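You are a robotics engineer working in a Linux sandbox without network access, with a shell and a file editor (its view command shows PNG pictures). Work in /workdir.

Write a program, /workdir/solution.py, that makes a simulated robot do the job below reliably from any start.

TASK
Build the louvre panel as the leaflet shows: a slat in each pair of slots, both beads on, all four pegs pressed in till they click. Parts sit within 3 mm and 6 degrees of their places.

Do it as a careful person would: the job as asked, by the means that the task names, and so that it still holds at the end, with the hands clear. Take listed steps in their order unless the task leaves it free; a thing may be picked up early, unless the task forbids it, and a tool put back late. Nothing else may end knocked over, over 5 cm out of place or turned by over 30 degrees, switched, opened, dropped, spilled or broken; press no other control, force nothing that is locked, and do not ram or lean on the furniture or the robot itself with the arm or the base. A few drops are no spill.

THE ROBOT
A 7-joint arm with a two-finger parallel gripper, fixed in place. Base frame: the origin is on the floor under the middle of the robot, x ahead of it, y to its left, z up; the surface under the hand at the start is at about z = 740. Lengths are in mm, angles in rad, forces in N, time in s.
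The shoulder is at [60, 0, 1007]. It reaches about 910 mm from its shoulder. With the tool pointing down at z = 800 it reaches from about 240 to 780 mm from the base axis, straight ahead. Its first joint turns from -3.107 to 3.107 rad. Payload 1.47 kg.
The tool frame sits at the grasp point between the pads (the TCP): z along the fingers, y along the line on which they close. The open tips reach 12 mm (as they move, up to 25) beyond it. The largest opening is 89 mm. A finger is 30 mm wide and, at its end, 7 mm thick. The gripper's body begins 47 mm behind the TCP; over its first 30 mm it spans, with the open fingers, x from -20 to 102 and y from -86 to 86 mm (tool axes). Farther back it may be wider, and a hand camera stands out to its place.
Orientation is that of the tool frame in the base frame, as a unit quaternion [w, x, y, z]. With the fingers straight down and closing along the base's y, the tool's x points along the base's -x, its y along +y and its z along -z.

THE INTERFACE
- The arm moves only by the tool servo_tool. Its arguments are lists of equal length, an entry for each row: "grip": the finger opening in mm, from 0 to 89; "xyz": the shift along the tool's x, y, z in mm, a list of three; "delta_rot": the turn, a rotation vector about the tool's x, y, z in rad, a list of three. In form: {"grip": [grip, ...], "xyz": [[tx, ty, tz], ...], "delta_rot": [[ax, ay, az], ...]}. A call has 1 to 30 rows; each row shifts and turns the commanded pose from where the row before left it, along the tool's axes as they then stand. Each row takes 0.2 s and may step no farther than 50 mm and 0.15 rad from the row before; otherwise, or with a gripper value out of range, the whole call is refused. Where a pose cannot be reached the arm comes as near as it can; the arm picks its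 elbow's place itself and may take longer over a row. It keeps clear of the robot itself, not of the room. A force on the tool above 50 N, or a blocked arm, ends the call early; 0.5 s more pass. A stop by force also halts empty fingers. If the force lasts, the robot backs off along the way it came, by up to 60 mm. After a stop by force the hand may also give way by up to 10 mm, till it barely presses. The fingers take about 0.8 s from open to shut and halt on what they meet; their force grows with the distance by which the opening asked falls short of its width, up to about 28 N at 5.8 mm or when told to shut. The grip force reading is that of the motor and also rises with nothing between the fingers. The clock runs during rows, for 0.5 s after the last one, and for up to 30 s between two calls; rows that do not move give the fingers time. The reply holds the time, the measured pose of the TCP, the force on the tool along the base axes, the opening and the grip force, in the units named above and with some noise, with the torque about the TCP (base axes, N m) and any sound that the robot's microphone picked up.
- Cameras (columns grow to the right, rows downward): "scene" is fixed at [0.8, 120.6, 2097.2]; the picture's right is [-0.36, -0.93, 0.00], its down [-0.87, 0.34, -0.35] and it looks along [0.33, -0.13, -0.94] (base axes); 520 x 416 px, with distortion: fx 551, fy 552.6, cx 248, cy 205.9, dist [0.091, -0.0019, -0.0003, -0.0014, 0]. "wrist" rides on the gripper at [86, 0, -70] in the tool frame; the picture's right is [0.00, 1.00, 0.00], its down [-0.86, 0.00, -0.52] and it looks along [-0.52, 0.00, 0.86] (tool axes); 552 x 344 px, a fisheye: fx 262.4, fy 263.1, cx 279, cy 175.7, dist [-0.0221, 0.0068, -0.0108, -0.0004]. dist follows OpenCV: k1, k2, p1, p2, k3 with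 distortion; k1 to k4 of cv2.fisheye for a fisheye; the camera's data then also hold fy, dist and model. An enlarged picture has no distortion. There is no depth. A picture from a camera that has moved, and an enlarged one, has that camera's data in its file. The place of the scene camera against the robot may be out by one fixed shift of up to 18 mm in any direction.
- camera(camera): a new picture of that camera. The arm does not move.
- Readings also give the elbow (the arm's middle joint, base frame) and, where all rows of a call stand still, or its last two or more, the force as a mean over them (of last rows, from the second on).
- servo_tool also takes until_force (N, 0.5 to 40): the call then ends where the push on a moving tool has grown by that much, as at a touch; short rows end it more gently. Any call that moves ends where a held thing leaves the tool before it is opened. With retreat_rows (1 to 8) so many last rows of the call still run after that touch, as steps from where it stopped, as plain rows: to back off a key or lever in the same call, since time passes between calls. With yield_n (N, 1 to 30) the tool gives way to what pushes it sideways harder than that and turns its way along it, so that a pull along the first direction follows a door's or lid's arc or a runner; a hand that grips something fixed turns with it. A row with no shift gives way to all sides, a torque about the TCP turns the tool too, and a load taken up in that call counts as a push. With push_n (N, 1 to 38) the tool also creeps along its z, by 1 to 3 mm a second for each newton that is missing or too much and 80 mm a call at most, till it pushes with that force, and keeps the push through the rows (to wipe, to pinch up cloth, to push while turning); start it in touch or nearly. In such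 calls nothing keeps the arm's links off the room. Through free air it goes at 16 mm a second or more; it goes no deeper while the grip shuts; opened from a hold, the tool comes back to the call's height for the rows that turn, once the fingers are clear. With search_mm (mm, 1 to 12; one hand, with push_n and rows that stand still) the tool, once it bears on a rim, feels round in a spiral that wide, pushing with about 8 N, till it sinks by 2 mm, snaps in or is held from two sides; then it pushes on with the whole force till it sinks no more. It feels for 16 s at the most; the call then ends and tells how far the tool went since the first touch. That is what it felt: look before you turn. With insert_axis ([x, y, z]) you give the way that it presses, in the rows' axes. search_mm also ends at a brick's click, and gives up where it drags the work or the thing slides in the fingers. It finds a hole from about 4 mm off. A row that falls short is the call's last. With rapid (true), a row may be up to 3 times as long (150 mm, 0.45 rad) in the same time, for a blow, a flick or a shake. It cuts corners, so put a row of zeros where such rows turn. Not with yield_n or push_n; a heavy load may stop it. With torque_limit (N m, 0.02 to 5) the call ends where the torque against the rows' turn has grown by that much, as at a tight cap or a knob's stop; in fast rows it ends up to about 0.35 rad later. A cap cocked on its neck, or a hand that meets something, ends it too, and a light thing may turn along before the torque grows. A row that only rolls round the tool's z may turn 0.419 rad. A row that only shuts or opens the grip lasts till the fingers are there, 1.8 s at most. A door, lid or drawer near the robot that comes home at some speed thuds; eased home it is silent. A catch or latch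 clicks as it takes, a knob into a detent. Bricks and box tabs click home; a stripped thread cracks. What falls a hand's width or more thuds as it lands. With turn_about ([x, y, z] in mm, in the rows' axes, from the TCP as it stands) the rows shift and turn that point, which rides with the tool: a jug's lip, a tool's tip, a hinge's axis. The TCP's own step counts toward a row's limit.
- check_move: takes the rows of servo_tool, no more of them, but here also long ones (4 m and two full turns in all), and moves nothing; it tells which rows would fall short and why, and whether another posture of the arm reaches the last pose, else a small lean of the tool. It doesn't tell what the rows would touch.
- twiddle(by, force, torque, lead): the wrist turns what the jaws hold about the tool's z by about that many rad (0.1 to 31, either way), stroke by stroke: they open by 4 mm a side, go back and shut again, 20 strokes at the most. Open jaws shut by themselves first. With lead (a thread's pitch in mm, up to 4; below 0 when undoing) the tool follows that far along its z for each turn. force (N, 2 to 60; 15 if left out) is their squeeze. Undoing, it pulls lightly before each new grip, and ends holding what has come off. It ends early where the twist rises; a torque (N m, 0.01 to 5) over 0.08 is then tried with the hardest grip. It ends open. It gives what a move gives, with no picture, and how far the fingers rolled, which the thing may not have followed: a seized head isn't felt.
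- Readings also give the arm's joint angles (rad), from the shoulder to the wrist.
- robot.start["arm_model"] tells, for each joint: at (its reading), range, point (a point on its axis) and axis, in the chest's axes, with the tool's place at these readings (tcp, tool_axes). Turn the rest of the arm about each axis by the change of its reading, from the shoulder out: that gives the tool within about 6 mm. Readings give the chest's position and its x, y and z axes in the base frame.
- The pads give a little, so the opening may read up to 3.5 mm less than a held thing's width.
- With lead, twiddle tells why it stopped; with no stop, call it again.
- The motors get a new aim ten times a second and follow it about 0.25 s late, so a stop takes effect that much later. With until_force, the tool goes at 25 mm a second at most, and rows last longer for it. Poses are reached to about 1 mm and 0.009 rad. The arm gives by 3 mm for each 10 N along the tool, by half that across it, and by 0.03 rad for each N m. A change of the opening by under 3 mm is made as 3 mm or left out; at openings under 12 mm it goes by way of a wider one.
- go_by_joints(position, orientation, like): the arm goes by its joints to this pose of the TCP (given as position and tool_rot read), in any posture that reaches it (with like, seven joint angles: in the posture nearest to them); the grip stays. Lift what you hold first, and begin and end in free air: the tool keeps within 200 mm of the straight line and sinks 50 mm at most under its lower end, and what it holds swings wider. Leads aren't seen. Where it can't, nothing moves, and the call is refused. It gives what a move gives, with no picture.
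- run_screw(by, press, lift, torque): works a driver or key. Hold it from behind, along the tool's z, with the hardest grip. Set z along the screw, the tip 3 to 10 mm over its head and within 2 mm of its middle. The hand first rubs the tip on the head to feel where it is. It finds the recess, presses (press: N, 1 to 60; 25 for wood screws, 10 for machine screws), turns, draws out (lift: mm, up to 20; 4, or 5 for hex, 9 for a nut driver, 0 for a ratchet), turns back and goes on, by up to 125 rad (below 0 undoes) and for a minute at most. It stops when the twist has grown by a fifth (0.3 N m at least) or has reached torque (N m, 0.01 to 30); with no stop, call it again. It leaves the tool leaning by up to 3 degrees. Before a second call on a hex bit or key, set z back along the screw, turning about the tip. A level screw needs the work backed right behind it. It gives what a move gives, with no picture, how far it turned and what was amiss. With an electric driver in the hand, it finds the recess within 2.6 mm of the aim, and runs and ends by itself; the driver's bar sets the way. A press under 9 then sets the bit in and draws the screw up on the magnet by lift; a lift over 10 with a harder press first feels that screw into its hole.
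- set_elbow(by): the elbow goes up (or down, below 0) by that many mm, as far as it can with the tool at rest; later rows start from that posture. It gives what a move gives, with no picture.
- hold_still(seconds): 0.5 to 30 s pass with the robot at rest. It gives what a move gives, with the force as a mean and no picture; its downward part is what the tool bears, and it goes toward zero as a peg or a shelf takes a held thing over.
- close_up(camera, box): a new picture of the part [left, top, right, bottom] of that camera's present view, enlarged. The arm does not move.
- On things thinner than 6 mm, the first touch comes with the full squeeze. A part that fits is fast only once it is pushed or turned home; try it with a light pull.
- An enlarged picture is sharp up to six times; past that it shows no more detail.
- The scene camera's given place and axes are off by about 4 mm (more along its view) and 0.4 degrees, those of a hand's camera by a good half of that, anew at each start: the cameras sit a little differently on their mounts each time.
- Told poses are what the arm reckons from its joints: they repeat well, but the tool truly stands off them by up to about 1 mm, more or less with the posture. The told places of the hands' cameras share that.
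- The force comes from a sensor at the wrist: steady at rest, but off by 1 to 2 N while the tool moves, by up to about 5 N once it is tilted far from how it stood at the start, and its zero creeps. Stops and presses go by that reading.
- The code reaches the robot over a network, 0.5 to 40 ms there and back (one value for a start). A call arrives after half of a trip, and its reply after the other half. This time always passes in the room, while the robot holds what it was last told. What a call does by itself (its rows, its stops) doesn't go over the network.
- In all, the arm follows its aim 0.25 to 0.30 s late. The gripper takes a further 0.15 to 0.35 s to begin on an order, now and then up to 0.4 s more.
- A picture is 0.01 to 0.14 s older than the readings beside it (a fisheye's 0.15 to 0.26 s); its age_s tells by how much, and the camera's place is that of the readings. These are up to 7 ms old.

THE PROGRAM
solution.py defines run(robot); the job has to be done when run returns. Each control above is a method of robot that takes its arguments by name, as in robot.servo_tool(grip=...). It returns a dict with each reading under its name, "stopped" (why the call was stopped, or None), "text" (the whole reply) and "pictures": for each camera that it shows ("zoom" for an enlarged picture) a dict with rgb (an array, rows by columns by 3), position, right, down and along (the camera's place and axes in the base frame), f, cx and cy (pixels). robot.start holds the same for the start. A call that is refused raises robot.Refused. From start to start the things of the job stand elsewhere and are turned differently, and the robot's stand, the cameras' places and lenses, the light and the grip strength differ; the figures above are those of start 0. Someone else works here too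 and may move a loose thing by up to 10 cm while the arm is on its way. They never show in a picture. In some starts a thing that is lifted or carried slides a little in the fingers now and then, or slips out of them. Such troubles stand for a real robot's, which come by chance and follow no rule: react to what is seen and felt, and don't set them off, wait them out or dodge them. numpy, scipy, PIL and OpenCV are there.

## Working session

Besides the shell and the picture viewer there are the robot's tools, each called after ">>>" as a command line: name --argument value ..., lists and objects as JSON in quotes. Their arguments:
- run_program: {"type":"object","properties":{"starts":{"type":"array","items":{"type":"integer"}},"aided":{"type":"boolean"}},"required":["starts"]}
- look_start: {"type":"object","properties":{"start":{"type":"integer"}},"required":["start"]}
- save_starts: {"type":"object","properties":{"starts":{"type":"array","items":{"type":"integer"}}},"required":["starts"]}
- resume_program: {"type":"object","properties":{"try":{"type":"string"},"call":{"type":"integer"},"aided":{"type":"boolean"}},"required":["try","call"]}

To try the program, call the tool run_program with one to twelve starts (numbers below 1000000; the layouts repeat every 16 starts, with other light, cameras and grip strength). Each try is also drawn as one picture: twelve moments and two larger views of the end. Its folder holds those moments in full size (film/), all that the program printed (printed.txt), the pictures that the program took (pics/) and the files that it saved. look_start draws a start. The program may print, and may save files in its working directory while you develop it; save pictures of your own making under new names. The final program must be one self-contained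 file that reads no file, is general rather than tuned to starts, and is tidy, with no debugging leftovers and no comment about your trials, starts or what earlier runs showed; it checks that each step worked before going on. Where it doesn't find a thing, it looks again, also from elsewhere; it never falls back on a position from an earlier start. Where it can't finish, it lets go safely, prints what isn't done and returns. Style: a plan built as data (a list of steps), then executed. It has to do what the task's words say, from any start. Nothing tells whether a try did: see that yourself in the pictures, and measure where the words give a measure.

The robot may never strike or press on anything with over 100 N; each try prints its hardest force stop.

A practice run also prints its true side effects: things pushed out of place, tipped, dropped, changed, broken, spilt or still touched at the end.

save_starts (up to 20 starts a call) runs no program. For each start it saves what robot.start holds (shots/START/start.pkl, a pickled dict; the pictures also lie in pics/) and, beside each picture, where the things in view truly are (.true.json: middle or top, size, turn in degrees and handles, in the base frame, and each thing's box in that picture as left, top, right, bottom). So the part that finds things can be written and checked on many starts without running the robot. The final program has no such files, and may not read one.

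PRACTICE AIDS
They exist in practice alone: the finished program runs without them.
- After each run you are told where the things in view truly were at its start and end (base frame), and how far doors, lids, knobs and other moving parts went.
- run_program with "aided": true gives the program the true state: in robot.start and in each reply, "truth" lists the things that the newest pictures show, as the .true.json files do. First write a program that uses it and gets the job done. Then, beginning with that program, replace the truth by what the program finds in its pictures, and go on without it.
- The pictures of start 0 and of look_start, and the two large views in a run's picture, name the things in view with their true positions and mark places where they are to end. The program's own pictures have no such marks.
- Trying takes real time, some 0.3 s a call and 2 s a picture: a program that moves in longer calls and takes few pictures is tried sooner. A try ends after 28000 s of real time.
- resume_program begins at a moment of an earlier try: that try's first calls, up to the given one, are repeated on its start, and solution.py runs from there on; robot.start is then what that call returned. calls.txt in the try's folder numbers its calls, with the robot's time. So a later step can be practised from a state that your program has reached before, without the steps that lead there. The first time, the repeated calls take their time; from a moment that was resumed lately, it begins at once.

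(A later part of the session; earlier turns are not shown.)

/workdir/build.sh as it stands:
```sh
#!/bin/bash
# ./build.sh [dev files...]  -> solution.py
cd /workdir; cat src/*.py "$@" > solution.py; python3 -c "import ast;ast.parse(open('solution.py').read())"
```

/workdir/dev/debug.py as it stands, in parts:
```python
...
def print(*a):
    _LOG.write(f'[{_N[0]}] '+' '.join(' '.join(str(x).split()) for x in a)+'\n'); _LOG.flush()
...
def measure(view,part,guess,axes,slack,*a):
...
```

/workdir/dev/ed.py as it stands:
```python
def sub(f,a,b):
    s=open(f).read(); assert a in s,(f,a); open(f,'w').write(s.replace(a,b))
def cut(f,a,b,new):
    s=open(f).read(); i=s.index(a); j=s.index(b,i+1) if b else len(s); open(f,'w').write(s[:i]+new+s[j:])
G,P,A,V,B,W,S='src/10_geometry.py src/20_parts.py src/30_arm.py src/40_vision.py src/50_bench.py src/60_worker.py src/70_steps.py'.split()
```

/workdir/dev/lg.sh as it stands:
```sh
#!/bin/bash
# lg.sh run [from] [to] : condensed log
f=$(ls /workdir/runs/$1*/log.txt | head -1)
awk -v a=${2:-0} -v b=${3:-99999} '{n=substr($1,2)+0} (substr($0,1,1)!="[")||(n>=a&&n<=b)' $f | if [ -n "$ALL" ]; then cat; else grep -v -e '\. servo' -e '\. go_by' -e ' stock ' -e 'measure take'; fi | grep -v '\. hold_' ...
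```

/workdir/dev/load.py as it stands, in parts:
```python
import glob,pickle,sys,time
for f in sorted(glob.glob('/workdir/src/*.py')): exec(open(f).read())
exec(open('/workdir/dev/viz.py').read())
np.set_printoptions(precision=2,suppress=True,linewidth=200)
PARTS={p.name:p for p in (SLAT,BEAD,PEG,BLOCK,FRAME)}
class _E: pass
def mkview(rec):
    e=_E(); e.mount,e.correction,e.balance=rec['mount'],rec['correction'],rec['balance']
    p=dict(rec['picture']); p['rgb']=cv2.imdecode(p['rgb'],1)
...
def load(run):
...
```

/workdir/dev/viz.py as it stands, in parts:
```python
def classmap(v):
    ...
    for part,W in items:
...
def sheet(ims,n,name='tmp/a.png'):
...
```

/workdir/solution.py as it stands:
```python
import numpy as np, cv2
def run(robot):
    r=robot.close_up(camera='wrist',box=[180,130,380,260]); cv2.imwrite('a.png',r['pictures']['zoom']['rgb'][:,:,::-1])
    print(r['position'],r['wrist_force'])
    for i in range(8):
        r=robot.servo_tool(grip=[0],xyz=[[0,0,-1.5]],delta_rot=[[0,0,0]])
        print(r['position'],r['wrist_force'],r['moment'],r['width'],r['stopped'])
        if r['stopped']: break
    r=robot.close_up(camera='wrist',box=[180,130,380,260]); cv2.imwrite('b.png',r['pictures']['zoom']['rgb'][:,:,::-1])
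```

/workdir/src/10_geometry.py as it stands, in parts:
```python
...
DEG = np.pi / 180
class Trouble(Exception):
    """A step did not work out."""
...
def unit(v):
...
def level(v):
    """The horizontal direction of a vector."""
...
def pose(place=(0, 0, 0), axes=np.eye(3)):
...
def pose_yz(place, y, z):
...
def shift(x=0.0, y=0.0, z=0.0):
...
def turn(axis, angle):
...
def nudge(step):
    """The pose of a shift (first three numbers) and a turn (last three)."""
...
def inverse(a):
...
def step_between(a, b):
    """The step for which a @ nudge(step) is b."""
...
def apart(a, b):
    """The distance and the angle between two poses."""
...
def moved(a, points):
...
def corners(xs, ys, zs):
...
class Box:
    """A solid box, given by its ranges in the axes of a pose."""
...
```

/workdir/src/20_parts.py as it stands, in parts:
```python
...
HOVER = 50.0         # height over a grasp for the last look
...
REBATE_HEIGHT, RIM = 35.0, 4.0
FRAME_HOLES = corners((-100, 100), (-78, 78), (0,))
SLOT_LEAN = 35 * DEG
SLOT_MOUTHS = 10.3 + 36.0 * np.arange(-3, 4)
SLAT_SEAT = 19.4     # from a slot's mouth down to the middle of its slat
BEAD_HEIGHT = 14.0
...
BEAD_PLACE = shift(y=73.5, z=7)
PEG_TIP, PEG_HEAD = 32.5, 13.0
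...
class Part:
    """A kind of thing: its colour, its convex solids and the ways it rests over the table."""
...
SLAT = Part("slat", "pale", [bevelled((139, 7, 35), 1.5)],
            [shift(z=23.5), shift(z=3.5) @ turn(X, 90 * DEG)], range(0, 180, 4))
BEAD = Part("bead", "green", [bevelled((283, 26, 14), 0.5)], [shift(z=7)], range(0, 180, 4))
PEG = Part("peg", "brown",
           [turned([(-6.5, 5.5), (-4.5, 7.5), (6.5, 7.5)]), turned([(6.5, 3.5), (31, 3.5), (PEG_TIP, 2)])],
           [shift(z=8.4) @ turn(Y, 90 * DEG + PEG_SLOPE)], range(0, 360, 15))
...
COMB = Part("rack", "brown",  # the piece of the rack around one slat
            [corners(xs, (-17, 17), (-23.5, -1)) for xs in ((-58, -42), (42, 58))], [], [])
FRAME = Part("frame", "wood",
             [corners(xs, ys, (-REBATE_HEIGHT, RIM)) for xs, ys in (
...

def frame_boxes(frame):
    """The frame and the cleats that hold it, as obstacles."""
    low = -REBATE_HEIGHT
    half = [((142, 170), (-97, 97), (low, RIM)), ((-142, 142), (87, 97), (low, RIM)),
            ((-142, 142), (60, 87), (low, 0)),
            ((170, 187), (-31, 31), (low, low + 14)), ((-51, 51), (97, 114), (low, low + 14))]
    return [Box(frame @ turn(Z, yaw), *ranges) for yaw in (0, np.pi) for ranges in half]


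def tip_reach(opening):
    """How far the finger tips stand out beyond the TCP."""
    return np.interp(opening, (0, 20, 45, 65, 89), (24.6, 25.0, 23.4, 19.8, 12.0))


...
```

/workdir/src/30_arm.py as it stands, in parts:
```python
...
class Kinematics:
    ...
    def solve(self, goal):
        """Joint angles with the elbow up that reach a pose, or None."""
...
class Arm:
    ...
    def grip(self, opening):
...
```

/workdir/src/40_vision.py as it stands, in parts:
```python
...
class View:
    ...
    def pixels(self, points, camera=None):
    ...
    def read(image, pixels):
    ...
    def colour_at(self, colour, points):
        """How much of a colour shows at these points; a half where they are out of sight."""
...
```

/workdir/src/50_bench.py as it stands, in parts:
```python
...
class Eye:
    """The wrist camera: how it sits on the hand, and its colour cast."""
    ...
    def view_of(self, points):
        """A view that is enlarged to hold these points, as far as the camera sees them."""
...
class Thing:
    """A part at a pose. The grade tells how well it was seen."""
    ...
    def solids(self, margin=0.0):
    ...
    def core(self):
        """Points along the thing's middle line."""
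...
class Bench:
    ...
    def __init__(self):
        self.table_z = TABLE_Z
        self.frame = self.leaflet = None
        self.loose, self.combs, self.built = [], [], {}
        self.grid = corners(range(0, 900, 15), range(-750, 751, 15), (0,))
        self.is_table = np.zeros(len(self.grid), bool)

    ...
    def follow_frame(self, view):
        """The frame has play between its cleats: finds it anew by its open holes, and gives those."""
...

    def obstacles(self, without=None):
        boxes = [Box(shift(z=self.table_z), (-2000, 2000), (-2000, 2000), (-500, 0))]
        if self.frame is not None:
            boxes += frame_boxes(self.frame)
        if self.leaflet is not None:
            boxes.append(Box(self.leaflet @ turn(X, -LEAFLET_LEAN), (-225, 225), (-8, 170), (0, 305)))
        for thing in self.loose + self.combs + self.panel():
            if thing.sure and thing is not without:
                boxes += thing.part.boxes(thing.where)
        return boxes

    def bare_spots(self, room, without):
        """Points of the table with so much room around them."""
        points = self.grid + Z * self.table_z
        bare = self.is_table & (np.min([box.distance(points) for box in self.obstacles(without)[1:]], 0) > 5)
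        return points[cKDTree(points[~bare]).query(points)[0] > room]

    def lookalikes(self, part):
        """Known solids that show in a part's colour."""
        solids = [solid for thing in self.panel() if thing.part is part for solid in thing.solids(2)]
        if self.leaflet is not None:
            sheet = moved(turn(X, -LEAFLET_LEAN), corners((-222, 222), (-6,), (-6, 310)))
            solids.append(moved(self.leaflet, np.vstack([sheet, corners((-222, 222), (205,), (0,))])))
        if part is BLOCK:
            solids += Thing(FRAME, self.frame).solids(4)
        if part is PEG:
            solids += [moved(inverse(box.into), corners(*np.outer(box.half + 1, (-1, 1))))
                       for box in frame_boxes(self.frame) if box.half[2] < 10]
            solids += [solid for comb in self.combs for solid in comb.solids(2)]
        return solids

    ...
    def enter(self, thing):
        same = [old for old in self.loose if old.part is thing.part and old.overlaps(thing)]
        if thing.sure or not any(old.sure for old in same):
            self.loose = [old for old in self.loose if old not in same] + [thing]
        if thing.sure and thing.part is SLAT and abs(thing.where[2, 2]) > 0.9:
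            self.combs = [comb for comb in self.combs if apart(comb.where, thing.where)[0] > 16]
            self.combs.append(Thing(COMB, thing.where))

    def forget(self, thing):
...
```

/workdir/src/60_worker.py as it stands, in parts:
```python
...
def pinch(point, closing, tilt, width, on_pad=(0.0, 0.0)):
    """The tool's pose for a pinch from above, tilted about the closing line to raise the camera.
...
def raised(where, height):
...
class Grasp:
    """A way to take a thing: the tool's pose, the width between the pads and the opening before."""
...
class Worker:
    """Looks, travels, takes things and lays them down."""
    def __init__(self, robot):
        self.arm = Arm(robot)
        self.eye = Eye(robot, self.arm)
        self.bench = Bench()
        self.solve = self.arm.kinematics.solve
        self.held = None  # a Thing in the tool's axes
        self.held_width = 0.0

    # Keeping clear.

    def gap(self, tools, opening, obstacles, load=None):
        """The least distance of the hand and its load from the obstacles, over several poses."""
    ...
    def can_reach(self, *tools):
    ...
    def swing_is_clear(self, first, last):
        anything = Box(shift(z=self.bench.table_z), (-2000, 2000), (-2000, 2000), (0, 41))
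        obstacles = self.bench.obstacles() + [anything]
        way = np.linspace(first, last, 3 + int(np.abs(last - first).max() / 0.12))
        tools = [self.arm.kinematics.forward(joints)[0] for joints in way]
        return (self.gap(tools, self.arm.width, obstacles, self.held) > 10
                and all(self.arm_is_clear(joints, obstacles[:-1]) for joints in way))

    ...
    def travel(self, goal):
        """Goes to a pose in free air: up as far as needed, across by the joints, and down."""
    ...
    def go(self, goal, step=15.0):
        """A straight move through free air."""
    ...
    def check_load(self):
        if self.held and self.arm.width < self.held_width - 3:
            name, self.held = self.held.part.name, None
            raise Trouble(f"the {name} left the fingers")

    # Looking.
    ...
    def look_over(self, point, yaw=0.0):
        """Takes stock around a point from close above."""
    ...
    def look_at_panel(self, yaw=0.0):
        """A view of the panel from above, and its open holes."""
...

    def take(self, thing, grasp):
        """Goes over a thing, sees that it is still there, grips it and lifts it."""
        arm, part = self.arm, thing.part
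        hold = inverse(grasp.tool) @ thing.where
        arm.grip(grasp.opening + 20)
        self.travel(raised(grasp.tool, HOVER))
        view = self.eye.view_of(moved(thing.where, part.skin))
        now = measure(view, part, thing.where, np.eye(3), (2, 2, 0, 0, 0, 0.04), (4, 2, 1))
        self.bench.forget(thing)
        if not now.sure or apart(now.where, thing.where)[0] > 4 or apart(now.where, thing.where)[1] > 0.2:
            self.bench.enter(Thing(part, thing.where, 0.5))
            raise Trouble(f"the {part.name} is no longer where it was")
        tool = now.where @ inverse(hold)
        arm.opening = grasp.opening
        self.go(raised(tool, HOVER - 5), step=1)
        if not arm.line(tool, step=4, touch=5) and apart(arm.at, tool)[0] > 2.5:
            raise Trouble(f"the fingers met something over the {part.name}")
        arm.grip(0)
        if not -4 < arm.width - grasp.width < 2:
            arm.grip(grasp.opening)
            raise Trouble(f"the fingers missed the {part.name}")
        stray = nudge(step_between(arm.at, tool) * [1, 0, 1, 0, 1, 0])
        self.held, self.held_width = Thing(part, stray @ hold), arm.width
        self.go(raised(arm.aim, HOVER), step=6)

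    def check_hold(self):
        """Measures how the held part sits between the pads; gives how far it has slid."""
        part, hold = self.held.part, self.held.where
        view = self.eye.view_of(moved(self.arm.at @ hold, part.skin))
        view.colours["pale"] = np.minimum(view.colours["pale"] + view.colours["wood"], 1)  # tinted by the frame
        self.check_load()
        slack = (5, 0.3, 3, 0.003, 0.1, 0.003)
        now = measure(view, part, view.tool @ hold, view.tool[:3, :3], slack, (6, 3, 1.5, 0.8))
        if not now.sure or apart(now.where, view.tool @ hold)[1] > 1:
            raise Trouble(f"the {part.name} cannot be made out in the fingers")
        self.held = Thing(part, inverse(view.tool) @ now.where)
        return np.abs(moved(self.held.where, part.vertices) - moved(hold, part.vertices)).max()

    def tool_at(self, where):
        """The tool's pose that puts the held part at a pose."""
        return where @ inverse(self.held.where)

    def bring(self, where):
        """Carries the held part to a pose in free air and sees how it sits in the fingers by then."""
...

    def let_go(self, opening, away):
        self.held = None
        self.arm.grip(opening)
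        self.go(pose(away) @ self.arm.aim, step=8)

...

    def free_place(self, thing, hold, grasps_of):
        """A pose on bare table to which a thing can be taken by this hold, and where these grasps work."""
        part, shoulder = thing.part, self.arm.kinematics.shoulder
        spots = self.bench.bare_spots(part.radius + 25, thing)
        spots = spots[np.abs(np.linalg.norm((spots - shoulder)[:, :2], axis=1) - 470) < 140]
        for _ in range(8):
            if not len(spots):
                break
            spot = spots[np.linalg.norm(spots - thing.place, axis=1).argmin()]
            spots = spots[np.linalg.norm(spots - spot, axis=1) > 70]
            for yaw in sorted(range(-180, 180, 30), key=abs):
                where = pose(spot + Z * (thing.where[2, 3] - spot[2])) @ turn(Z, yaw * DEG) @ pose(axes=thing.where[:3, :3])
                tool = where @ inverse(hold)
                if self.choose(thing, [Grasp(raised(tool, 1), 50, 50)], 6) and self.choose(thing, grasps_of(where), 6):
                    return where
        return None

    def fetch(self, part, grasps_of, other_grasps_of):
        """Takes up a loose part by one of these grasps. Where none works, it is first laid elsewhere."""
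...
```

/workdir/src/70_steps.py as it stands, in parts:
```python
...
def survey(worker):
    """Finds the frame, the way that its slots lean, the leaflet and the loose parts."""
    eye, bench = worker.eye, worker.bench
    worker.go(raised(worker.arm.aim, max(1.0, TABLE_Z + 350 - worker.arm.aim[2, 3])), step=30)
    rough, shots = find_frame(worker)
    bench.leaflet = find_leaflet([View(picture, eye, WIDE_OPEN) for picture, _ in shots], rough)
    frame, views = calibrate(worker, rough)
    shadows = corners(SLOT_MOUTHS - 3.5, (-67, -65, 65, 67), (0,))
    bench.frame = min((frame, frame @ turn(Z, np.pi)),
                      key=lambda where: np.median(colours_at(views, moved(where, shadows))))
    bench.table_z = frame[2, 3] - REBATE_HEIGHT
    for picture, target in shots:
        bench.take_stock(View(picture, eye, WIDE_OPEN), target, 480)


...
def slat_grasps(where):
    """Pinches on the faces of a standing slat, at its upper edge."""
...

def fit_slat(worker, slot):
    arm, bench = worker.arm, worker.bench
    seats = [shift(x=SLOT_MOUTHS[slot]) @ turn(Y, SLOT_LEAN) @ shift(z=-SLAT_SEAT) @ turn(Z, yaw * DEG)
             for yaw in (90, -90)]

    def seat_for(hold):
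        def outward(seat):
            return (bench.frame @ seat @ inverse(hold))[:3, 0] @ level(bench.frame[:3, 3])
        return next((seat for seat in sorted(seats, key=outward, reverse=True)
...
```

View /workdir/tmp/a.png

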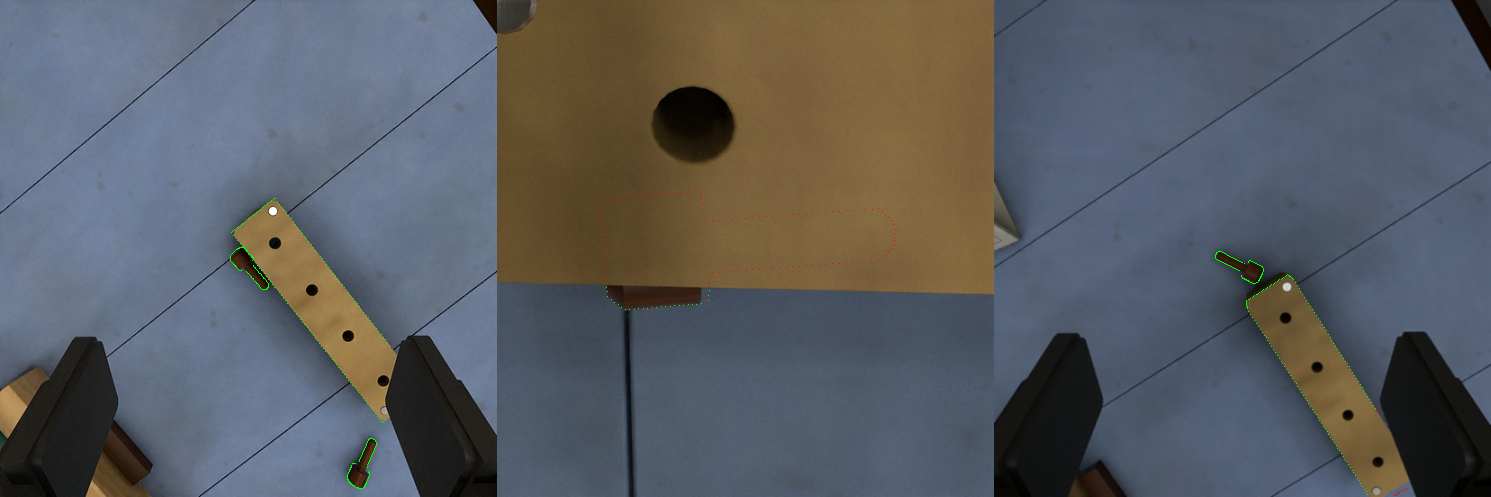

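>>> resume_program --try "016_start14" --call 215

```text
start 14: the program crashed; ended at 332 s after 1 calls; force stops 0; side effects: jl slat5 is still touched; picture: runs/017_start14/film.png
truly, at the start (base frame, mm): louvre slat middle [609.0, 386.0, 763.0], turned -97.0 degrees; louvre slat middle [605.0, 355.0, 763.0], turned -97.0 degrees; louvre slat middle [601.0, 323.0, 763.0], turned -97.0 degrees; louvre slat middle [597.0, 291.0, 763.0], turned -97.0 degrees; louvre slat middle [594.0, 259.0, 763.0], turned -97.0 degrees; louvre slat middle [590.0, 227.0, 763.0], turned -97.0 degrees; louvre slat middle [586.0, 196.0, 763.0], turned -97.0 degrees; louvre bead middle [488.0, -266.0, 747.0], turned 163.0 degrees; louvre bead middle [511.0, -338.0, 747.0], turned -7.0 degrees; bead peg middle [789.0, -347.0, 746.0], turned -28.0 degrees; bead peg middle [403.0, -520.0, 746.0], turned -40.0 degrees; bead peg middle [525.0, -516.0, 746.0], turned -66.0 degrees; bead peg middle [438.0, -375.0, 746.0], turned -165.0 degrees; louvre frame middle [557.0, -42.0, 759.0], turned -97.0 degrees; leaflet middle [817.0, 10.0, 873.0], turned -106.0 degrees
truly, at the end (base frame, mm): louvre slat middle [567.0, 31.0, 759.0], turned -97.0 degrees; louvre slat middle [555.0, -76.0, 759.0], turned -97.0 degrees; louvre slat middle [559.0, -41.0, 759.0], turned -97.0 degrees; louvre slat middle [571.0, 67.0, 759.0], turned -97.0 degrees; louvre slat middle [550.0, -112.0, 759.0], turned -97.0 degrees; louvre slat middle [546.0, -148.0, 759.0], turned -97.0 degrees; louvre slat middle [563.0, -5.0, 759.0], turned -97.0 degrees; louvre bead middle [488.0, -266.0, 747.0], turned 163.0 degrees; louvre bead middle [511.0, -338.0, 747.0], turned -7.0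 degrees; bead peg middle [789.0, -347.0, 746.0], turned -28.0 degrees; bead peg middle [403.0, -520.0, 746.0], turned -40.0 degrees; bead peg middle [525.0, -516.0, 746.0], turned -66.0 degrees; bead peg middle [438.0, -375.0, 746.0], turned -165.0 degrees; louvre frame middle [558.0, -41.0, 759.0], turned -97.0 degrees; leaflet middle [817.0, 10.0, 873.0], turned -106.0 degrees
Traceback (most recent call last):
  File "solution.py", line 4, in run
    print(r['position'],r['wrist_force'])
          ~^^^^^^^^^^^^
KeyError: 'position'
```

```bash
cd /workdir && sed -i "4d" solution.py
```

```text
(no output)
```

>>> resume_program --try "016_start14" --call 215

```text
start 14: the program ran to its end; ended at 339 s after 10 calls; force stops 0; side effects: none; picture: runs/018_start14/film.png
truly, at the start (base frame, mm): louvre slat middle [609.0, 386.0, 763.0], turned -97.0 degrees; louvre slat middle [605.0, 355.0, 763.0], turned -97.0 degrees; louvre slat middle [601.0, 323.0, 763.0], turned -97.0 degrees; louvre slat middle [597.0, 291.0, 763.0], turned -97.0 degrees; louvre slat middle [594.0, 259.0, 763.0], turned -97.0 degrees; louvre slat middle [590.0, 227.0, 763.0], turned -97.0 degrees; louvre slat middle [586.0, 196.0, 763.0], turned -97.0 degrees; louvre bead middle [488.0, -266.0, 747.0], turned 163.0 degrees; louvre bead middle [511.0, -338.0, 747.0], turned -7.0 degrees; bead peg middle [789.0, -347.0, 746.0], turned -28.0 degrees; bead peg middle [403.0, -520.0, 746.0], turned -40.0 degrees; bead peg middle [525.0, -516.0, 746.0], turned -66.0 degrees; bead peg middle [438.0, -375.0, 746.0], turned -165.0 degrees; louvre frame middle [557.0, -42.0, 759.0], turned -97.0 degrees; leaflet middle [817.0, 10.0, 873.0], turned -106.0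 degrees
truly, at the end (base frame, mm): louvre slat middle [567.0, 31.0, 759.0], turned -97.0 degrees; louvre slat middle [555.0, -76.0, 759.0], turned -97.0 degrees; louvre slat middle [559.0, -41.0, 759.0], turned -97.0 degrees; louvre slat middle [571.0, 67.0, 759.0], turned -97.0 degrees; louvre slat middle [550.0, -112.0, 759.0], turned -97.0 degrees; louvre slat middle [546.0, -148.0, 759.0], turned -97.0 degrees; louvre slat middle [563.0, -5.0, 759.0], turned -97.0 degrees; louvre bead middle [488.0, -266.0, 747.0], turned 163.0 degrees; louvre bead middle [511.0, -338.0, 747.0], turned -7.0 degrees; bead peg middle [789.0, -347.0, 746.0], turned -28.0 degrees; bead peg middle [403.0, -520.0, 746.0], turned -40.0 degrees; bead peg middle [525.0, -516.0, 746.0], turned -66.0 degrees; bead peg middle [438.0, -375.0, 746.0], turned -165.0 degrees; louvre frame middle [558.0, -41.0, 759.0], turned -97.0 degrees; leaflet middle [817.0, 10.0, 873.0], turned -106.0 degrees
[544.3, -154.3, 797.0] [-0.2, -2.5, 3.5] [0.04, 0.17, 0.01] 0.0 None
[543.5, -152.6, 797.2] [0.9, -0.3, 0.9] [0.05, 0.13, 0.0] 0.0 None
[543.5, -152.9, 799.5] [1.0, -0.5, 0.7] [0.07, 0.15, 0.01] 0.0 None
[543.7, -153.2, 800.7] [0.8, -0.5, 0.6] [0.07, 0.13, 0.01] 0.0 None
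[543.7, -153.3, 801.8] [0.7, -0.4, 0.7] [0.05, 0.11, 0.01] 0.0 None
[543.6, -153.1, 803.8] [0.5, -0.3, 0.5] [0.04, 0.09, 0.0] 0.0 None
[543.6, -152.8, 805.0] [0.5, -0.3, 0.6] [0.06, 0.08, 0.01] 0.0 None
[543.5, -153.0, 807.0] [0.6, -0.4, 0.6] [0.07, 0.1, 0.01] 0.0 None
```

```bash
cd /workdir && cat runs/018*/printed.txt | cut -c1-200; python3 -c "
import cv2,glob,numpy as np
r=glob.glob('runs/018*')[0]
cv2.imwrite('tmp/a.png',np.hstack([cv2.imread(r+'/a.png'),cv2.imread(r+'/b.png')]))"
```

```text
[544.3, -154.3, 797.0] [-0.2, -2.5, 3.5] [0.04, 0.17, 0.01] 0.0 None
[543.5, -152.6, 797.2] [0.9, -0.3, 0.9] [0.05, 0.13, 0.0] 0.0 None
[543.5, -152.9, 799.5] [1.0, -0.5, 0.7] [0.07, 0.15, 0.01] 0.0 None
[543.7, -153.2, 800.7] [0.8, -0.5, 0.6] [0.07, 0.13, 0.01] 0.0 None
[543.7, -153.3, 801.8] [0.7, -0.4, 0.7] [0.05, 0.11, 0.01] 0.0 None
[543.6, -153.1, 803.8] [0.5, -0.3, 0.5] [0.04, 0.09, 0.0] 0.0 None
[543.6, -152.8, 805.0] [0.5, -0.3, 0.6] [0.06, 0.08, 0.01] 0.0 None
[543.5, -153.0, 807.0] [0.6, -0.4, 0.6] [0.07, 0.1, 0.01] 0.0 None
```

View /workdir/tmp/a.png

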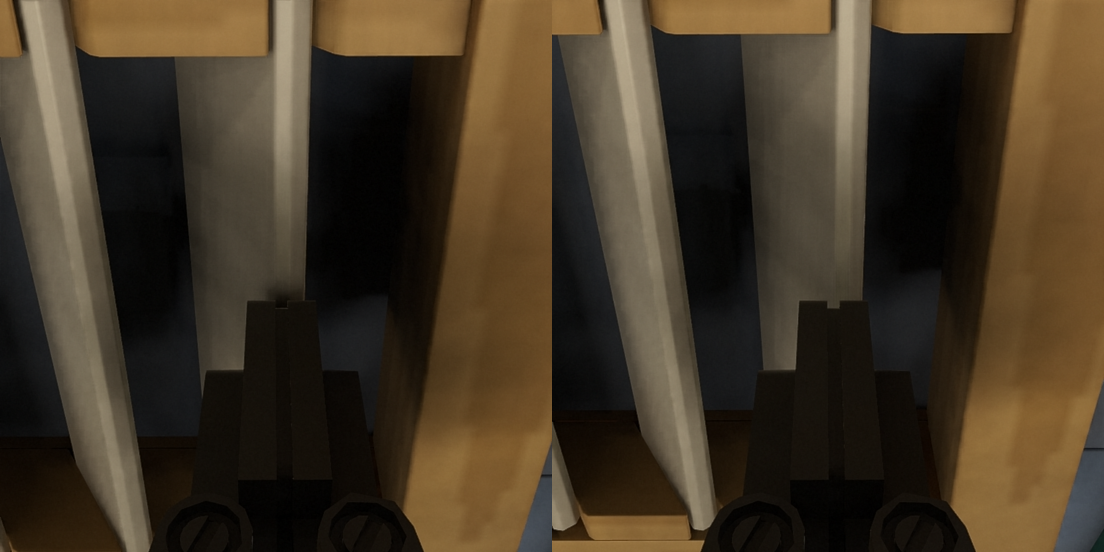

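```bash
cd /workdir && cat > dev/holds.py <<'EOF'
import sys,glob,re,numpy as np
np.set_printoptions(precision=2,suppress=True,linewidth=200)
for f in sorted(glob.glob(f'/workdir/runs/{sys.argv[1]}*/log.txt')):
    rows={}
    for l in open(f):
        m=re.search(r'measure (\w+) (\w+) grade ([\d.]+) \[([^\]]*)\] \[([^\]]*)\]',l)
        if m:
            v=np.array([float(m[3])]+[float(x) for x in (m[4]+' '+m[5]).split()]); rows.setdefault((m[1],m[2]),[]).append(v)
            if m[1]=='check_hold' and (np.abs(v[1:4]).max()>1.8 or np.abs(v[4:]).max()>1.3): print('   ',l.strip()[:160])
    print(f.split('/')[-2],' '.join(f'{k[0][:5]}-{k[1]}:{min(r[0] for r in v):.2f}' for k,v in rows.items()))
EOF
python3 dev/holds.py 016; cat > tmp/t1.py <<'EOF'
exec(open('dev/load.py').read())
d=load('016_start8'); F=d['frame']; ims=[]
recs=d['views']; corr=recs[-1]['correction']; bal=recs[-1]['balance']
def rect(v,z,us,vs,s=2):
    g=np.stack(np.meshgrid(np.arange(*us,1/s),np.arange(vs[1],vs[0],-1/s),z),-1)[:,:,0]
    im=(np.clip(v.read(v.rgb,v.pixels(moved(F,g)))*1.7,0,1)*255).astype(np.uint8)[:,:,::-1].copy()
    for u in range(-500,300,20):
        for w in range(-200,200,20): cv2.circle(im,(int((u-us[0])*s),int((vs[1]-w)*s)),1 if u%100 or w%100 else 3,(0,255,255),-1)
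    return im
def V_(c):
    r=dict([r for r in recs if r['picture']['call']==c][-1]); r['correction']=corr; r['balance']=bal; return mkview(r)
print(sorted({r['picture']['call'] for r in recs})[:12])
a=rect(V_(8),-21.,(-220,220),(-140,140),1.6)
calls=[r['picture']['call'] for r in recs if any(f[0]!='take' and f[1]=='slat' and 'stock' in f[0] for f in r['fits']) and 180<r['picture']['call']<200]
b=rect(V_(calls[0]),-13.,(-560,-120),(-140,140),1.6)
sheet([a,b],2)
EOF
python3 tmp/t1.py
```

```text
    [66] measure check_hold slat grade 0.84 [ 1.94 -0.33 0.24] [ 0.11 0.14 -0.27] true-fit [-0.4 1.1 -0.7] tilt 35
    [147] measure check_hold slat grade 0.80 [ 2.67 -0.3 -0.06] [-0.12 0.15 -0.23] true-fit [-1.1 0.5 -0.6] tilt 35
    [174] measure check_hold slat grade 0.81 [ 2.64 -0.33 0.15] [-0.05 0.21 -0.24] true-fit [-1.1 0.9 -0.2] tilt 35
016_start11 take-slat:0.86 check-slat:0.80 fit_s-slat:0.81 take-bead:1.00 check-bead:0.94 take-peg:0.73 set_p-peg:0.62
    [203] measure check_hold slat grade 0.86 [1.37 0.06 4.85] [-0.13 -0.31 0.34] true-fit [ 1.3 -0.2 -1.6] tilt 35
016_start14 take-slat:0.85 check-slat:0.86 fit_s-slat:0.71
016_start8 take-slat:0.91 check-slat:0.80 fit_s-slat:0.73 take-bead:1.00 check-bead:0.95 take-peg:0.74 set_p-peg:0.56
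016_start9 take-slat:0.93 check-slat:0.82 fit_s-slat:0.78 take-bead:1.00 check-bead:0.96 take-peg:0.17 set_p-peg:0.54
[5, 8, 11, 14, 17, 20, 23, 26, 30, 39, 41, 48]
```

View /workdir/tmp/a.png

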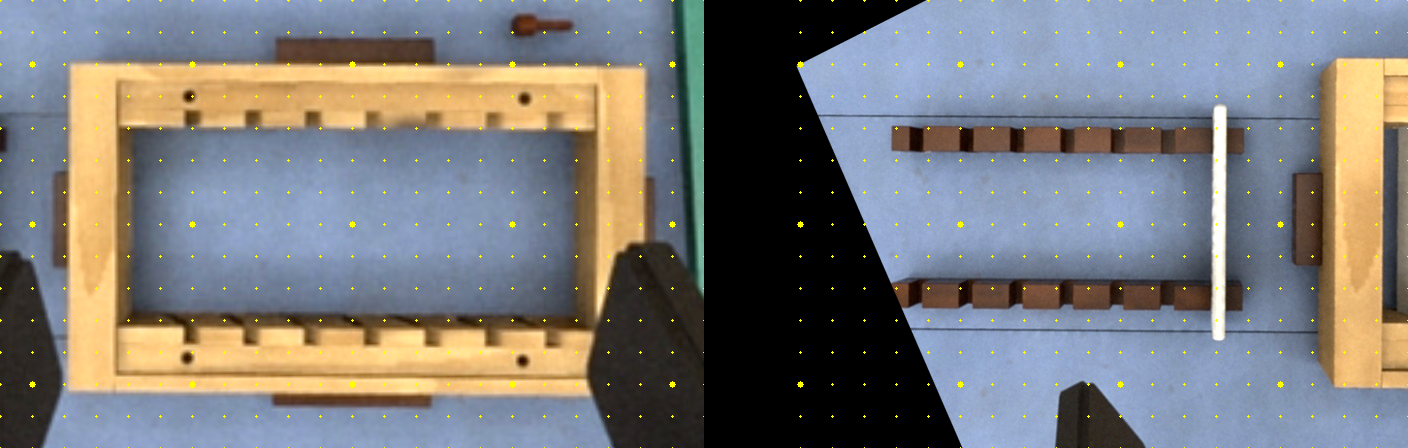

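```bash
cd /workdir && cat > dev/moves.py <<'EOF'
# things that changed place between pictures, by the truth (aided runs)
import sys,glob,pickle,numpy as np
for f in sorted(glob.glob(f'/workdir/runs/{sys.argv[1]}*/views.pkl')):
    d=pickle.load(open(f,'rb')); seen={}; print(f.split('/')[-2]); F=d['frame']
    for r in sorted(d['views'],key=lambda r:r['picture']['call']):
        for t in r['picture'].get('truth') or []:
            n=t['name'].split()[-1]; c=np.array(t['centre'])
            if n in('frame',): continue
            if not any(np.linalg.norm(c-o)<3 for o in seen.setdefault(n,[])):
                seen[n].append(c); l=F[:3,:3].T@(c-F[:3,3])
                inframe=abs(l[0])<150 and abs(l[1])<90
                if r['picture']['call']>23 and not inframe and c[2]<800: print('  ',r['picture']['call'],n,c,t['yaw'],t['tilt'])
EOF
python3 dev/moves.py 016; ALL=1 dev/lg.sh 016_start8 268 290 | grep -e stock -e measure | cut -c1-150
```

```text
016_start11
   342 peg [648.  91. 746.] -18.0 81
   400 peg [639. 115. 746.] 59.0 81
016_start14
016_start8
   265 bead [ 447. -262.  747.] -178.0 0
   411 peg [ 599. -268.  746.] -29.0 81
016_start9
   302 peg [ 562. -340.  746.] -69.0 81
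[268] stock 268 1.2s ['block? [ 475 -408 754] 0.56', 'bead? [ 446 -263 746] 0.30', 'peg [ 478 -322 746] 0.93']
[271] stock 271 2.5s ['block? [ 476 -413 754] 0.58', 'bead? [ 448 -263 746] 0.25', 'peg [ 616 -144 746] 0.95', 'peg [ 378 -309 746] 0.93', 'peg [ 480 
[274] stock 274 1.7s ['block [ 477 -411 754] 0.97', 'bead? [ 448 -265 746] 0.23', 'peg [ 480 -323 746] 0.97', 'peg [ 617 -144 746] 0.97']
[277] stock 277 1.5s ['peg [ 619 -146 746] 0.96']
[280] stock 280 0.1s []
[283] stock 283 1.2s ['block [ 477 -408 754] 0.79', 'bead [ 448 -263 746] 1.00', 'peg [ 378 -309 746] 0.97', 'peg [ 328 -307 746] 0.95', 'peg [ 480 -3
[287] measure take bead grade 1.00 [-0.27 0.09 0. ] [ 0. 0. -0.02] true-fit [-0.3 0.6 0.6] tilt 0
```

```bash
cd /workdir
python3 - <<'EOF'
exec(open('dev/ed.py').read())
cut(P,'def frame_boxes','def tip_reach','''def frame_boxes(frame):
    low = -REBATE_HEIGHT
    half = [((142, 170), (-97, 97), (low, RIM)), ((-142, 142), (87, 97), (low, RIM)), ((-142, 142), (60, 87), (low, 0))]
    return [Box(frame @ turn(Z, yaw), *ranges) for yaw in (0, np.pi) for ranges in half]


''')
sub(P,"((-58, -42), (42, 58))], [], [])\n","""((-59, -38), (38, 59))], [], [])
CLEATS = Part("cleats", "brown",  # they hold the frame, with some play
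              [corners(xs, ys, (-35, -21)) * (side, side, 1)
               for xs, ys in (((170, 190), (-32, 32)), ((-52, 52), (97, 117))) for side in (1, -1)], [], [])
""")
sub(B,"self.loose, self.combs, self.built","self.loose, self.fixed, self.built")
sub(B,"self.loose + self.combs +","self.loose + self.fixed +")
cut(B,"            solids += [moved(inverse(box.into)","        return solids","""            solids += [solid for thing in self.fixed for solid in thing.solids(1)]
""")
sub(B,"""            self.combs = [comb for comb in self.combs if apart(comb.where, thing.where)[0] > 16]
            self.combs.append(""","""            self.fixed = [old for old in self.fixed if old.part is not COMB or apart(old.where, thing.where)[0] > 16]
            self.fixed.append(""")
sub(B,"    def bare_spots",'''    def hides(self, thing, camera):
        """Whether other things stand between a camera and much of a thing."""
        rays = np.linspace(thing.core(), np.tile(camera[:3, 3], (15, 1)), 60)
        hidden = np.any([box.distance(rays).min(0) < 2 for box in self.obstacles(thing)[1:]], 0)
        return hidden.mean() > 0.5

    def bare_spots''')
cut(W,'    def take(self','    def check_hold','''    def find_again(self, thing, within):
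        """A thing as a close look shows it, if the camera can see it from here."""
        view = self.eye.view_of(moved(thing.where, thing.part.skin))
        if self.bench.hides(thing, view.camera):
            return thing
        now = measure(view, thing.part, thing.where, np.eye(3), (2, 2, 0, 0, 0, 0.04), (4, 2, 1))
        distance, angle = apart(now.where, thing.where)
        if not now.sure or distance > within or angle > 0.2:
            raise Trouble(f"the {thing.part.name} is no longer where it was")
        return now

    def take(self, thing, grasp):
        """Goes over a thing, sees that it is still there, grips it and lifts it."""
        arm, part = self.arm, thing.part
        hold = inverse(grasp.tool) @ thing.where
        arm.grip(grasp.opening + 20)
        self.travel(raised(grasp.tool, HOVER))
        self.bench.forget(thing)
        self.last_seen = thing
        thing = self.find_again(thing, 4)
        tool = thing.where @ inverse(hold)
        arm.opening = grasp.opening
        self.go(raised(tool, HOVER - 5), step=1)
        if not arm.line(tool, step=4, touch=5) and apart(arm.at, tool)[0] > 2.5:
            raise Trouble(f"the fingers met something over the {part.name}")
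        self.find_again(thing, 3)
        arm.grip(0)
        if not -4 < arm.width - grasp.width < 2:
            arm.grip(grasp.opening)
            raise Trouble(f"the fingers missed the {part.name}")
        stray = nudge(step_between(arm.at, tool) * [1, 0, 1, 0, 1, 0])
        self.held, self.held_width, self.taken_at = Thing(part, stray @ hold), arm.width, tool
        self.go(raised(arm.aim, HOVER), step=6)

''')
cut(W,'    def check_hold','    def tool_at','''    def check_hold(self):
        """Measures how the held part sits between the pads. Of a peg, only a slide along its length shows."""
        part, hold = self.held.part, self.held.where
        view = self.eye.view_of(moved(self.arm.at @ hold, part.skin))
        view.colours["pale"] = np.minimum(view.colours["pale"] + view.colours["wood"], 1)  # tinted by the frame
        self.check_load()
        guess = view.tool @ hold
        if part is PEG:
            axes, slack = pose_yz(0, view.tool[:3, 1], guess[:3, 2]), (0, 0.3, 4, 0, 0, 0)
        else:
            axes, slack = view.tool, (5, 0.3, 3, 0.003, 0.1, 0.003)
        now = measure(view, part, guess, axes[:3, :3], slack, (8, 4, 1.5, 0.8))
        if now.sure and apart(now.where, guess)[1] < 1:
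            self.held = Thing(part, inverse(view.tool) @ now.where)
        elif part is not PEG:
            raise Trouble(f"the {part.name} cannot be made out in the fingers")

''')
cut(W,'    def let_go','    def free_place','''    def withdraw(self):
        """Backs the fingers up and away along their pads, gently at first."""
        across = self.arm.aim[:3, 1]
        away = unit(Z - across * across[2])
        self.go(pose(away * 6) @ self.arm.aim, step=2)
        self.go(pose(away * (HOVER - 6)) @ self.arm.aim, step=8)

    def let_go(self, room):
        self.check_load()
        self.held = None
        self.arm.grip(self.held_width + room)
        self.withdraw()

    def lay(self, tool):
        """Lays the held part down, with the tool at this pose."""
        self.travel(raised(tool, HOVER))
        self.arm.line(tool, step=2.5, touch=4)
        self.let_go(10)
        self.bench.enter(Thing(self.last_seen.part, self.last_seen.where, 2.0))

    def recover(self):
        """After a trouble: puts back what is held, frees the hand, and finds the part again that was in work."""
        arm, bench = self.arm, self.bench
        if self.gap([arm.at], arm.width, [bench.clutter()], self.held) < 20:
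            self.withdraw()
        if self.held:
            self.lay(self.taken_at)
        elif self.last_seen:
            self.look_over(self.last_seen.place)
        self.last_seen = None

''')
sub(W,'''        if self.held and self.arm.width < self.held_width - 3:
            name, self.held = self.held.part.name, None
            raise Trouble(f"the {name} left the fingers")
''','''        if self.held:
            self.last_seen = Thing(self.held.part, self.arm.at @ self.held.where)
            if self.arm.width < self.held_width - 3:
                self.held = None
                raise Trouble(f"the {self.last_seen.part.name} left the fingers")
''')
sub(W,"""        self.held_width = 0.0
""","""        self.held_width = 0.0
        self.taken_at = None  # the tool's pose at the grasp
        self.last_seen = None  # the part in work, as last known
""")
sub(W,"""        anything = Box(shift(z=self.bench.table_z), (-2000, 2000), (-2000, 2000), (0, 41))
        obstacles = self.bench.obstacles() + [anything]""","""        obstacles = self.bench.obstacles() + [self.bench.clutter()]""")
sub(B,"    def obstacles(self",'''    def clutter(self):
        """The layer over the table in which a loose thing may lie unseen."""
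        return Box(shift(z=self.table_z), (-2000, 2000), (-2000, 2000), (0, 41))

    def obstacles(self''')
sub(W,'"""A pose on bare table to which a thing can be taken by this hold, and where these grasps work."""','"""The tool\'s pose for laying a thing that is so held on bare table, where these grasps then work."""')
sub(W,"                    return where\n","                    return tool\n")
sub(S,"    bench.table_z = frame","    bench.fixed = [Thing(CLEATS, frame)]\n    bench.table_z = frame")
cut(S,'def fit_slat',None,'''def slat_place(slot):
    return shift(x=SLOT_MOUTHS[slot]) @ turn(Y, SLOT_LEAN) @ shift(z=-SLAT_SEAT) @ turn(Z, 90 * DEG)


def fit_slat(worker, slot):
    arm, bench = worker.arm, worker.bench

    def seat_for(hold):
        seats = sorted((slat_place(slot) @ turn(Z, yaw) for yaw in (0, np.pi)),
                       key=lambda seat: -(bench.frame @ seat @ inverse(hold))[:3, 0] @ level(bench.frame[:3, 3]))
        return next((seat for seat in seats
                     if worker.can_reach(*[bench.frame @ seat @ shift(z=z) @ inverse(hold) for z in (0, 70)])), None)

    def grasps_of(where):
        return (grasp for grasp in slat_grasps(where) if seat_for(inverse(grasp.tool) @ where) is not None)

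    worker.fetch(SLAT, grasps_of, lambda where: [])
    seat = seat_for(worker.held.where)
    for along, across in ((0, 0), (0, 0), (1.5, 0), (-1.5, 0), (0, 1), (0, -1)):
        worker.bring(bench.frame @ seat @ shift(-20 * np.sign(worker.held.where[0, 0]), 0, 70))
        bench.follow_frame(worker.eye.view(Eye.WIDE))
        line = bench.frame @ seat @ shift(along, across)
        worker.go(worker.tool_at(line @ shift(z=52)), step=6)
        if arm.line(worker.tool_at(line @ shift(z=27)), step=1.5, touch=7):
            break
        worker.go(worker.tool_at(line @ shift(z=55)), step=5)
    else:
        raise Trouble("the slat does not enter its slots")
    short = next((z for z in np.arange(-1.5, 27) if worker.gap(
        [worker.tool_at(line @ shift(z=z))], 13, frame_boxes(bench.frame)) > 0.8), 27)
    arm.line(worker.tool_at(line @ shift(z=short)), step=2.5, touch=10)
    print('slat in', short, (inverse(line) @ arm.at @ worker.held.where)[2, 3])
    worker.let_go(6.5)


def slat_is_in(worker, slot):
    """Sees the slat in its slots and, unless the fingers took it all the way, pushes it home."""
    arm, bench, place = worker.arm, worker.bench, slat_place(slot)
    view, _ = worker.look_at_panel()
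    seat = bench.frame @ place
    print('slat pale', view.colour_at("pale", moved(seat, corners(range(-50, 51, 10), (0,), (8, 15)))).mean())
    if view.colour_at("pale", moved(seat, corners(range(-50, 51, 10), (0,), (8, 15)))).mean() < 0.6:
        return False
    if not worker.last_seen or moved(inverse(seat), worker.last_seen.place)[2] > 1.5:
        crest = moved(bench.frame, X * (SLOT_MOUTHS[slot] - 3))
        tool = worker.poke(crest, bench.frame[:3, 1], seat[:3, 2] * 45)
        arm.line(pose(seat[:3, 2] * -2.5) @ tool, step=3, touch=8)
        proud = arm.at[2, 3] - tool[2, 3]
        print('slat pushed', proud, arm.force)
        worker.withdraw()
        if proud > 1:
            return False
    bench.built["slat", slot] = Thing(SLAT, place)
    return True


# -------------------------------------------------------------------- beads

def bead_grasps(where):
    """Pinches across a bead; the camera is to see one of its holes."""
    for tilt, along, side in itertools.product((0, 15, 30), (25, 45, 10, 65, -10, -40), (1, -1)):
        upright = pinch(where[:3, 3], side * where[:3, 1], 0, 26)
        point = where[:3, 3] + upright[:3, 0] * along + Z * (15.5 * np.sin(tilt * DEG) - 1)
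        yield Grasp(pinch(point, side * where[:3, 1], tilt * DEG, 26), 26, 36)


def bead_place(side):
    return turn(Z, np.pi * side) @ BEAD_PLACE


def fit_bead(worker, side):
    """Sets a bead down short of the rim, rubs it to and fro till both ends drop in, and draws it to the rim."""
    arm = worker.arm
    seat = worker.bench.frame @ bead_place(side)

    def grasps_of(where):
        return (grasp for grasp in bead_grasps(where)
                if worker.can_reach(*[raised(seat, height) @ inverse(where) @ grasp.tool for height in (0, 60)]))

    worker.fetch(BEAD, grasps_of, bead_grasps)
    worker.bring(seat @ shift(0, -2, 30))
    worker.go(worker.tool_at(seat @ shift(0, -2, 14)), step=4)
    for along, outward in ((0, -2), (3, -2), (-3, -2), (0, -2), (0, 3)):
        arm.line(worker.tool_at(seat @ shift(along, outward, -1)), step=1, touch=12)
        worker.check_load()
    print('bead rub', (inverse(seat) @ arm.at @ worker.held.where)[:3, 3], seat[:3, :3].T @ arm.force)
    if worker.last_seen.place[2] - seat[2, 3] > 1.2:
        raise Trouble("the bead does not drop into its rebate")
    worker.let_go(10)


def bead_is_on(worker, side):
    bench = worker.bench
    bench.built["bead", side] = Thing(BEAD, bead_place(side))
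    for yaw in (0, 35, -35):
        _, holes = worker.look_at_panel(yaw * DEG)
        if len(holes) == len(FRAME_HOLES):
            found = moved(inverse(bench.frame), list(holes.values()))
            if np.abs(found - FRAME_HOLES)[:, :2].max() < 1.3:
                return True
    del bench.built["bead", side]
    return False


# --------------------------------------------------------------------- pegs

def peg_pinches(where, point, closing, width, ways):
    """Pinches at a point of a lying peg, as deep as the table allows.

    Each way is a tilt, a roll about the peg, and the place of the point across the pads.
    """
    table_z, opening = where[2, 3] - PEG.rests[0][2, 3], width + 9
    tips = corners((-15.5, 15.5), (-opening / 2 - 7, opening / 2 + 7), (tip_reach(width),))
    for tilt, roll, aside in ways:
        tool = where @ turn(Z, roll * DEG) @ inverse(where) @ pinch(point, closing, tilt * DEG, width, (aside, 0))
        depth = (moved(tool, tips)[:, 2].min() - table_z - 0.8) / -tool[2, 2]
        if depth > 2:
            yield Grasp(tool @ shift(z=depth), width, opening)


def peg_grasps(where):
    """Pinches on a lying peg's head from behind, so that its shank stands out past the tips."""
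    return peg_pinches(where, where[:3, 3], np.cross(where[:3, 2], Z), 15, [(tilt, 0, -11) for tilt in (50, 45, 40)])


def peg_shifting_grasps(where):
    """Any pinch, across the head, end to end or across the shank, that serves to lay a peg elsewhere."""
    across = np.cross(where[:3, 2], Z)
    for place, closing, width, rolls in ((0, across, 15, (0, 15, -15)), (13, where[:3, 2], 39, (0,)),
                                         (24, across, 7, (0,))):
        for roll, tilt, side in itertools.product(rolls, (0, 20, -20, 35, 50, -35), (1, -1)):
            asides = (0,) if width == 7 else (-10 * np.sign(tilt),) if tilt else (0, 11, -11)
            yield from peg_pinches(where, moved(where, Z * place), side * closing, width,
                                   [(tilt, roll, aside) for aside in asides])


def peg_place(index):
    return pose(FRAME_HOLES[index] + Z * (BEAD_HEIGHT + PEG_HEAD / 2)) @ turn(X, np.pi)


def best_peg_entry(worker, home):
    """The tool's pose for the held peg at home, and by how much the fingers have to stay short of it."""
    obstacles, options = worker.bench.obstacles(), []
    for yaw in range(0, 360, 20):
        tool = worker.tool_at(home @ turn(Z, yaw * DEG))
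        if worker.can_reach(raised(tool, 10), raised(tool, 70)):
            short = next((z for z in range(9, 20, 2) if worker.gap([raised(tool, z)], 25, obstacles) > 1.2), None)
            if short and worker.gap([raised(tool, 45), raised(tool, 70)], 25, obstacles) > 12:
                joints = worker.solve(raised(tool, 10))
                options.append((abs(joints[6]) + abs(joints[4]) + 3 * abs(joints[3] - 2) + short / 2, tool, short))
    if not options:
        raise Trouble("the peg's hole is out of reach")
    return min(options, key=lambda option: option[0])[1:]


def set_peg(worker, index):
    """Stands a peg in its hole, pecking for the hole where the first try meets the bead."""
    arm = worker.arm
    looks = (worker.look_at_panel(yaw * DEG)[1] for yaw in (0, 35, -35))
    hole = next((holes[index] for holes in looks if index in holes), None)
    if hole is None:
        raise Trouble("the peg's hole is not to be seen")
    home = pose(hole + Z * PEG_HEAD / 2) @ turn(X, np.pi)
    worker.fetch(PEG, peg_grasps, peg_shifting_grasps)
    tool, short = best_peg_entry(worker, home)
    worker.bring(raised(tool, 45) @ worker.held.where)
    ahead, aside = level(tool[:3, 0]), tool[:3, 1]
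    for x, y in ((0, 0), (1.8, 0), (-1.8, 0), (3.6, 0), (-3.6, 0), (0, 1.5), (0, -1.5), (5.4, 0), (-5.4, 0)):
        line = pose(x * ahead + y * aside) @ tool
        worker.go(raised(line, 36), step=2)
        arm.line(raised(line, short), step=1.2, touch=11)
        worker.check_load()
        print('peg in', short, worker.last_seen.where[2, 3] - home[2, 3], arm.at[:2, 3] - line[:2, 3], arm.force)
        if worker.last_seen.where[2, 3] - home[2, 3] < 21:
            return worker.let_go(10)
        worker.go(raised(line, 40), step=3)
    raise Trouble("the peg does not enter its hole")


def peg_is_home(worker, index):
    """Sees the peg stand in its hole, and presses it down till it clicks."""
    arm, bench, place = worker.arm, worker.bench, peg_place(index)
    bench.built["peg", index] = Thing(PEG, raised(place, 18))
    view, _ = worker.look_at_panel()
    top = moved(bench.frame @ place, -Z * PEG_HEAD / 2)
    print('peg brown', view.colour_at("brown", top + corners((0,), (0,), range(-4, 9, 2))))
    if view.colour_at("brown", top + corners((0,), (0,), range(-4, 9, 2))).mean() > 0.4:
        tool = worker.poke(top, np.cross(top - arm.kinematics.shoulder, Z), Z * 36)
        idle, clicks = arm.force, arm.clicks
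        arm.line(raised(tool, -2), step=2, touch=3)
        print('peg top', arm.at[2, 3] - tool[2, 3])
        while arm.clicks == clicks and arm.force[2] - idle[2] < 38 and arm.aim[2, 3] > tool[2, 3] - 12:
            ease = np.clip(0.12 * (arm.force - idle) + 0.4 * (top - arm.at[:3, 3]), -1, 1) * [1, 1, 0]
            if not arm.line(pose(ease - 2.2 * Z) @ arm.aim, step=1.2):
                break
        print('press', arm.at[:3, 3] - tool[:3, 3], arm.force - idle, arm.clicks)
        worker.withdraw()
        if arm.clicks > clicks:
            bench.built["peg", index] = Thing(PEG, place)
            return True
    del bench.built["peg", index]
    return False


# --------------------------------------------------------------------- plan

Step = collections.namedtuple("Step", "name do check arguments")

PLAN = ([Step("find the frame", survey, lambda worker: worker.bench.frame is not None, ())]
        + [Step(f"fit slat {slot + 1}", fit_slat, slat_is_in, (slot,)) for slot in range(7)]
        + [Step(f"fit bead {side + 1}", fit_bead, bead_is_on, (side,)) for side in range(2)]
        + [Step(f"fit peg {hole + 1}", set_peg, peg_is_home, (hole,)) for hole in range(4)])


def attempt(worker, action, *arguments):
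    """Runs an action; after a trouble, frees the hand and gives None."""
    try:
        return action(worker, *arguments)
    except (Trouble, worker.arm.robot.Refused) as trouble:
        print(f"TROUBLE {trouble}")
    for _ in range(2):
        try:
            return worker.recover()
        except (Trouble, worker.arm.robot.Refused) as trouble:
            print(f"TROUBLE in recovery {trouble}")


def run(robot):
    worker = Worker(robot)
    for step in PLAN:
        for _ in range(4):
            print('==', step.name)
            attempt(worker, step.do, *step.arguments)
            if attempt(worker, step.check, *step.arguments):
                break
            print('TROUBLE check failed')
        else:
            return
    worker.look_at_panel()
    print('== all done')
''')
sub('dev/holds.py',"{k[0][:5]}","{k[0][:6]}")
sub('dev/lg.sh',"measure take","measure find_again")
EOF
cat > dev/sum.sh <<'EOF'
#!/bin/bash
for r in /workdir/runs/$1*; do echo "$(basename $r): $(grep '==' $r/log.txt | tail -1)"; grep -e TROUBLE -e Error -e thud -e 'passed its limit' $r/log.txt | cut -c1-${W:-130} | head -${N:-7} | sed 's/^/    /'; done
EOF
chmod +x dev/sum.sh; ./build.sh dev/debug.py; python3 -m pyflakes solution.py 2>&1 | head
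```

```text
python3.13: No module named pyflakes
```

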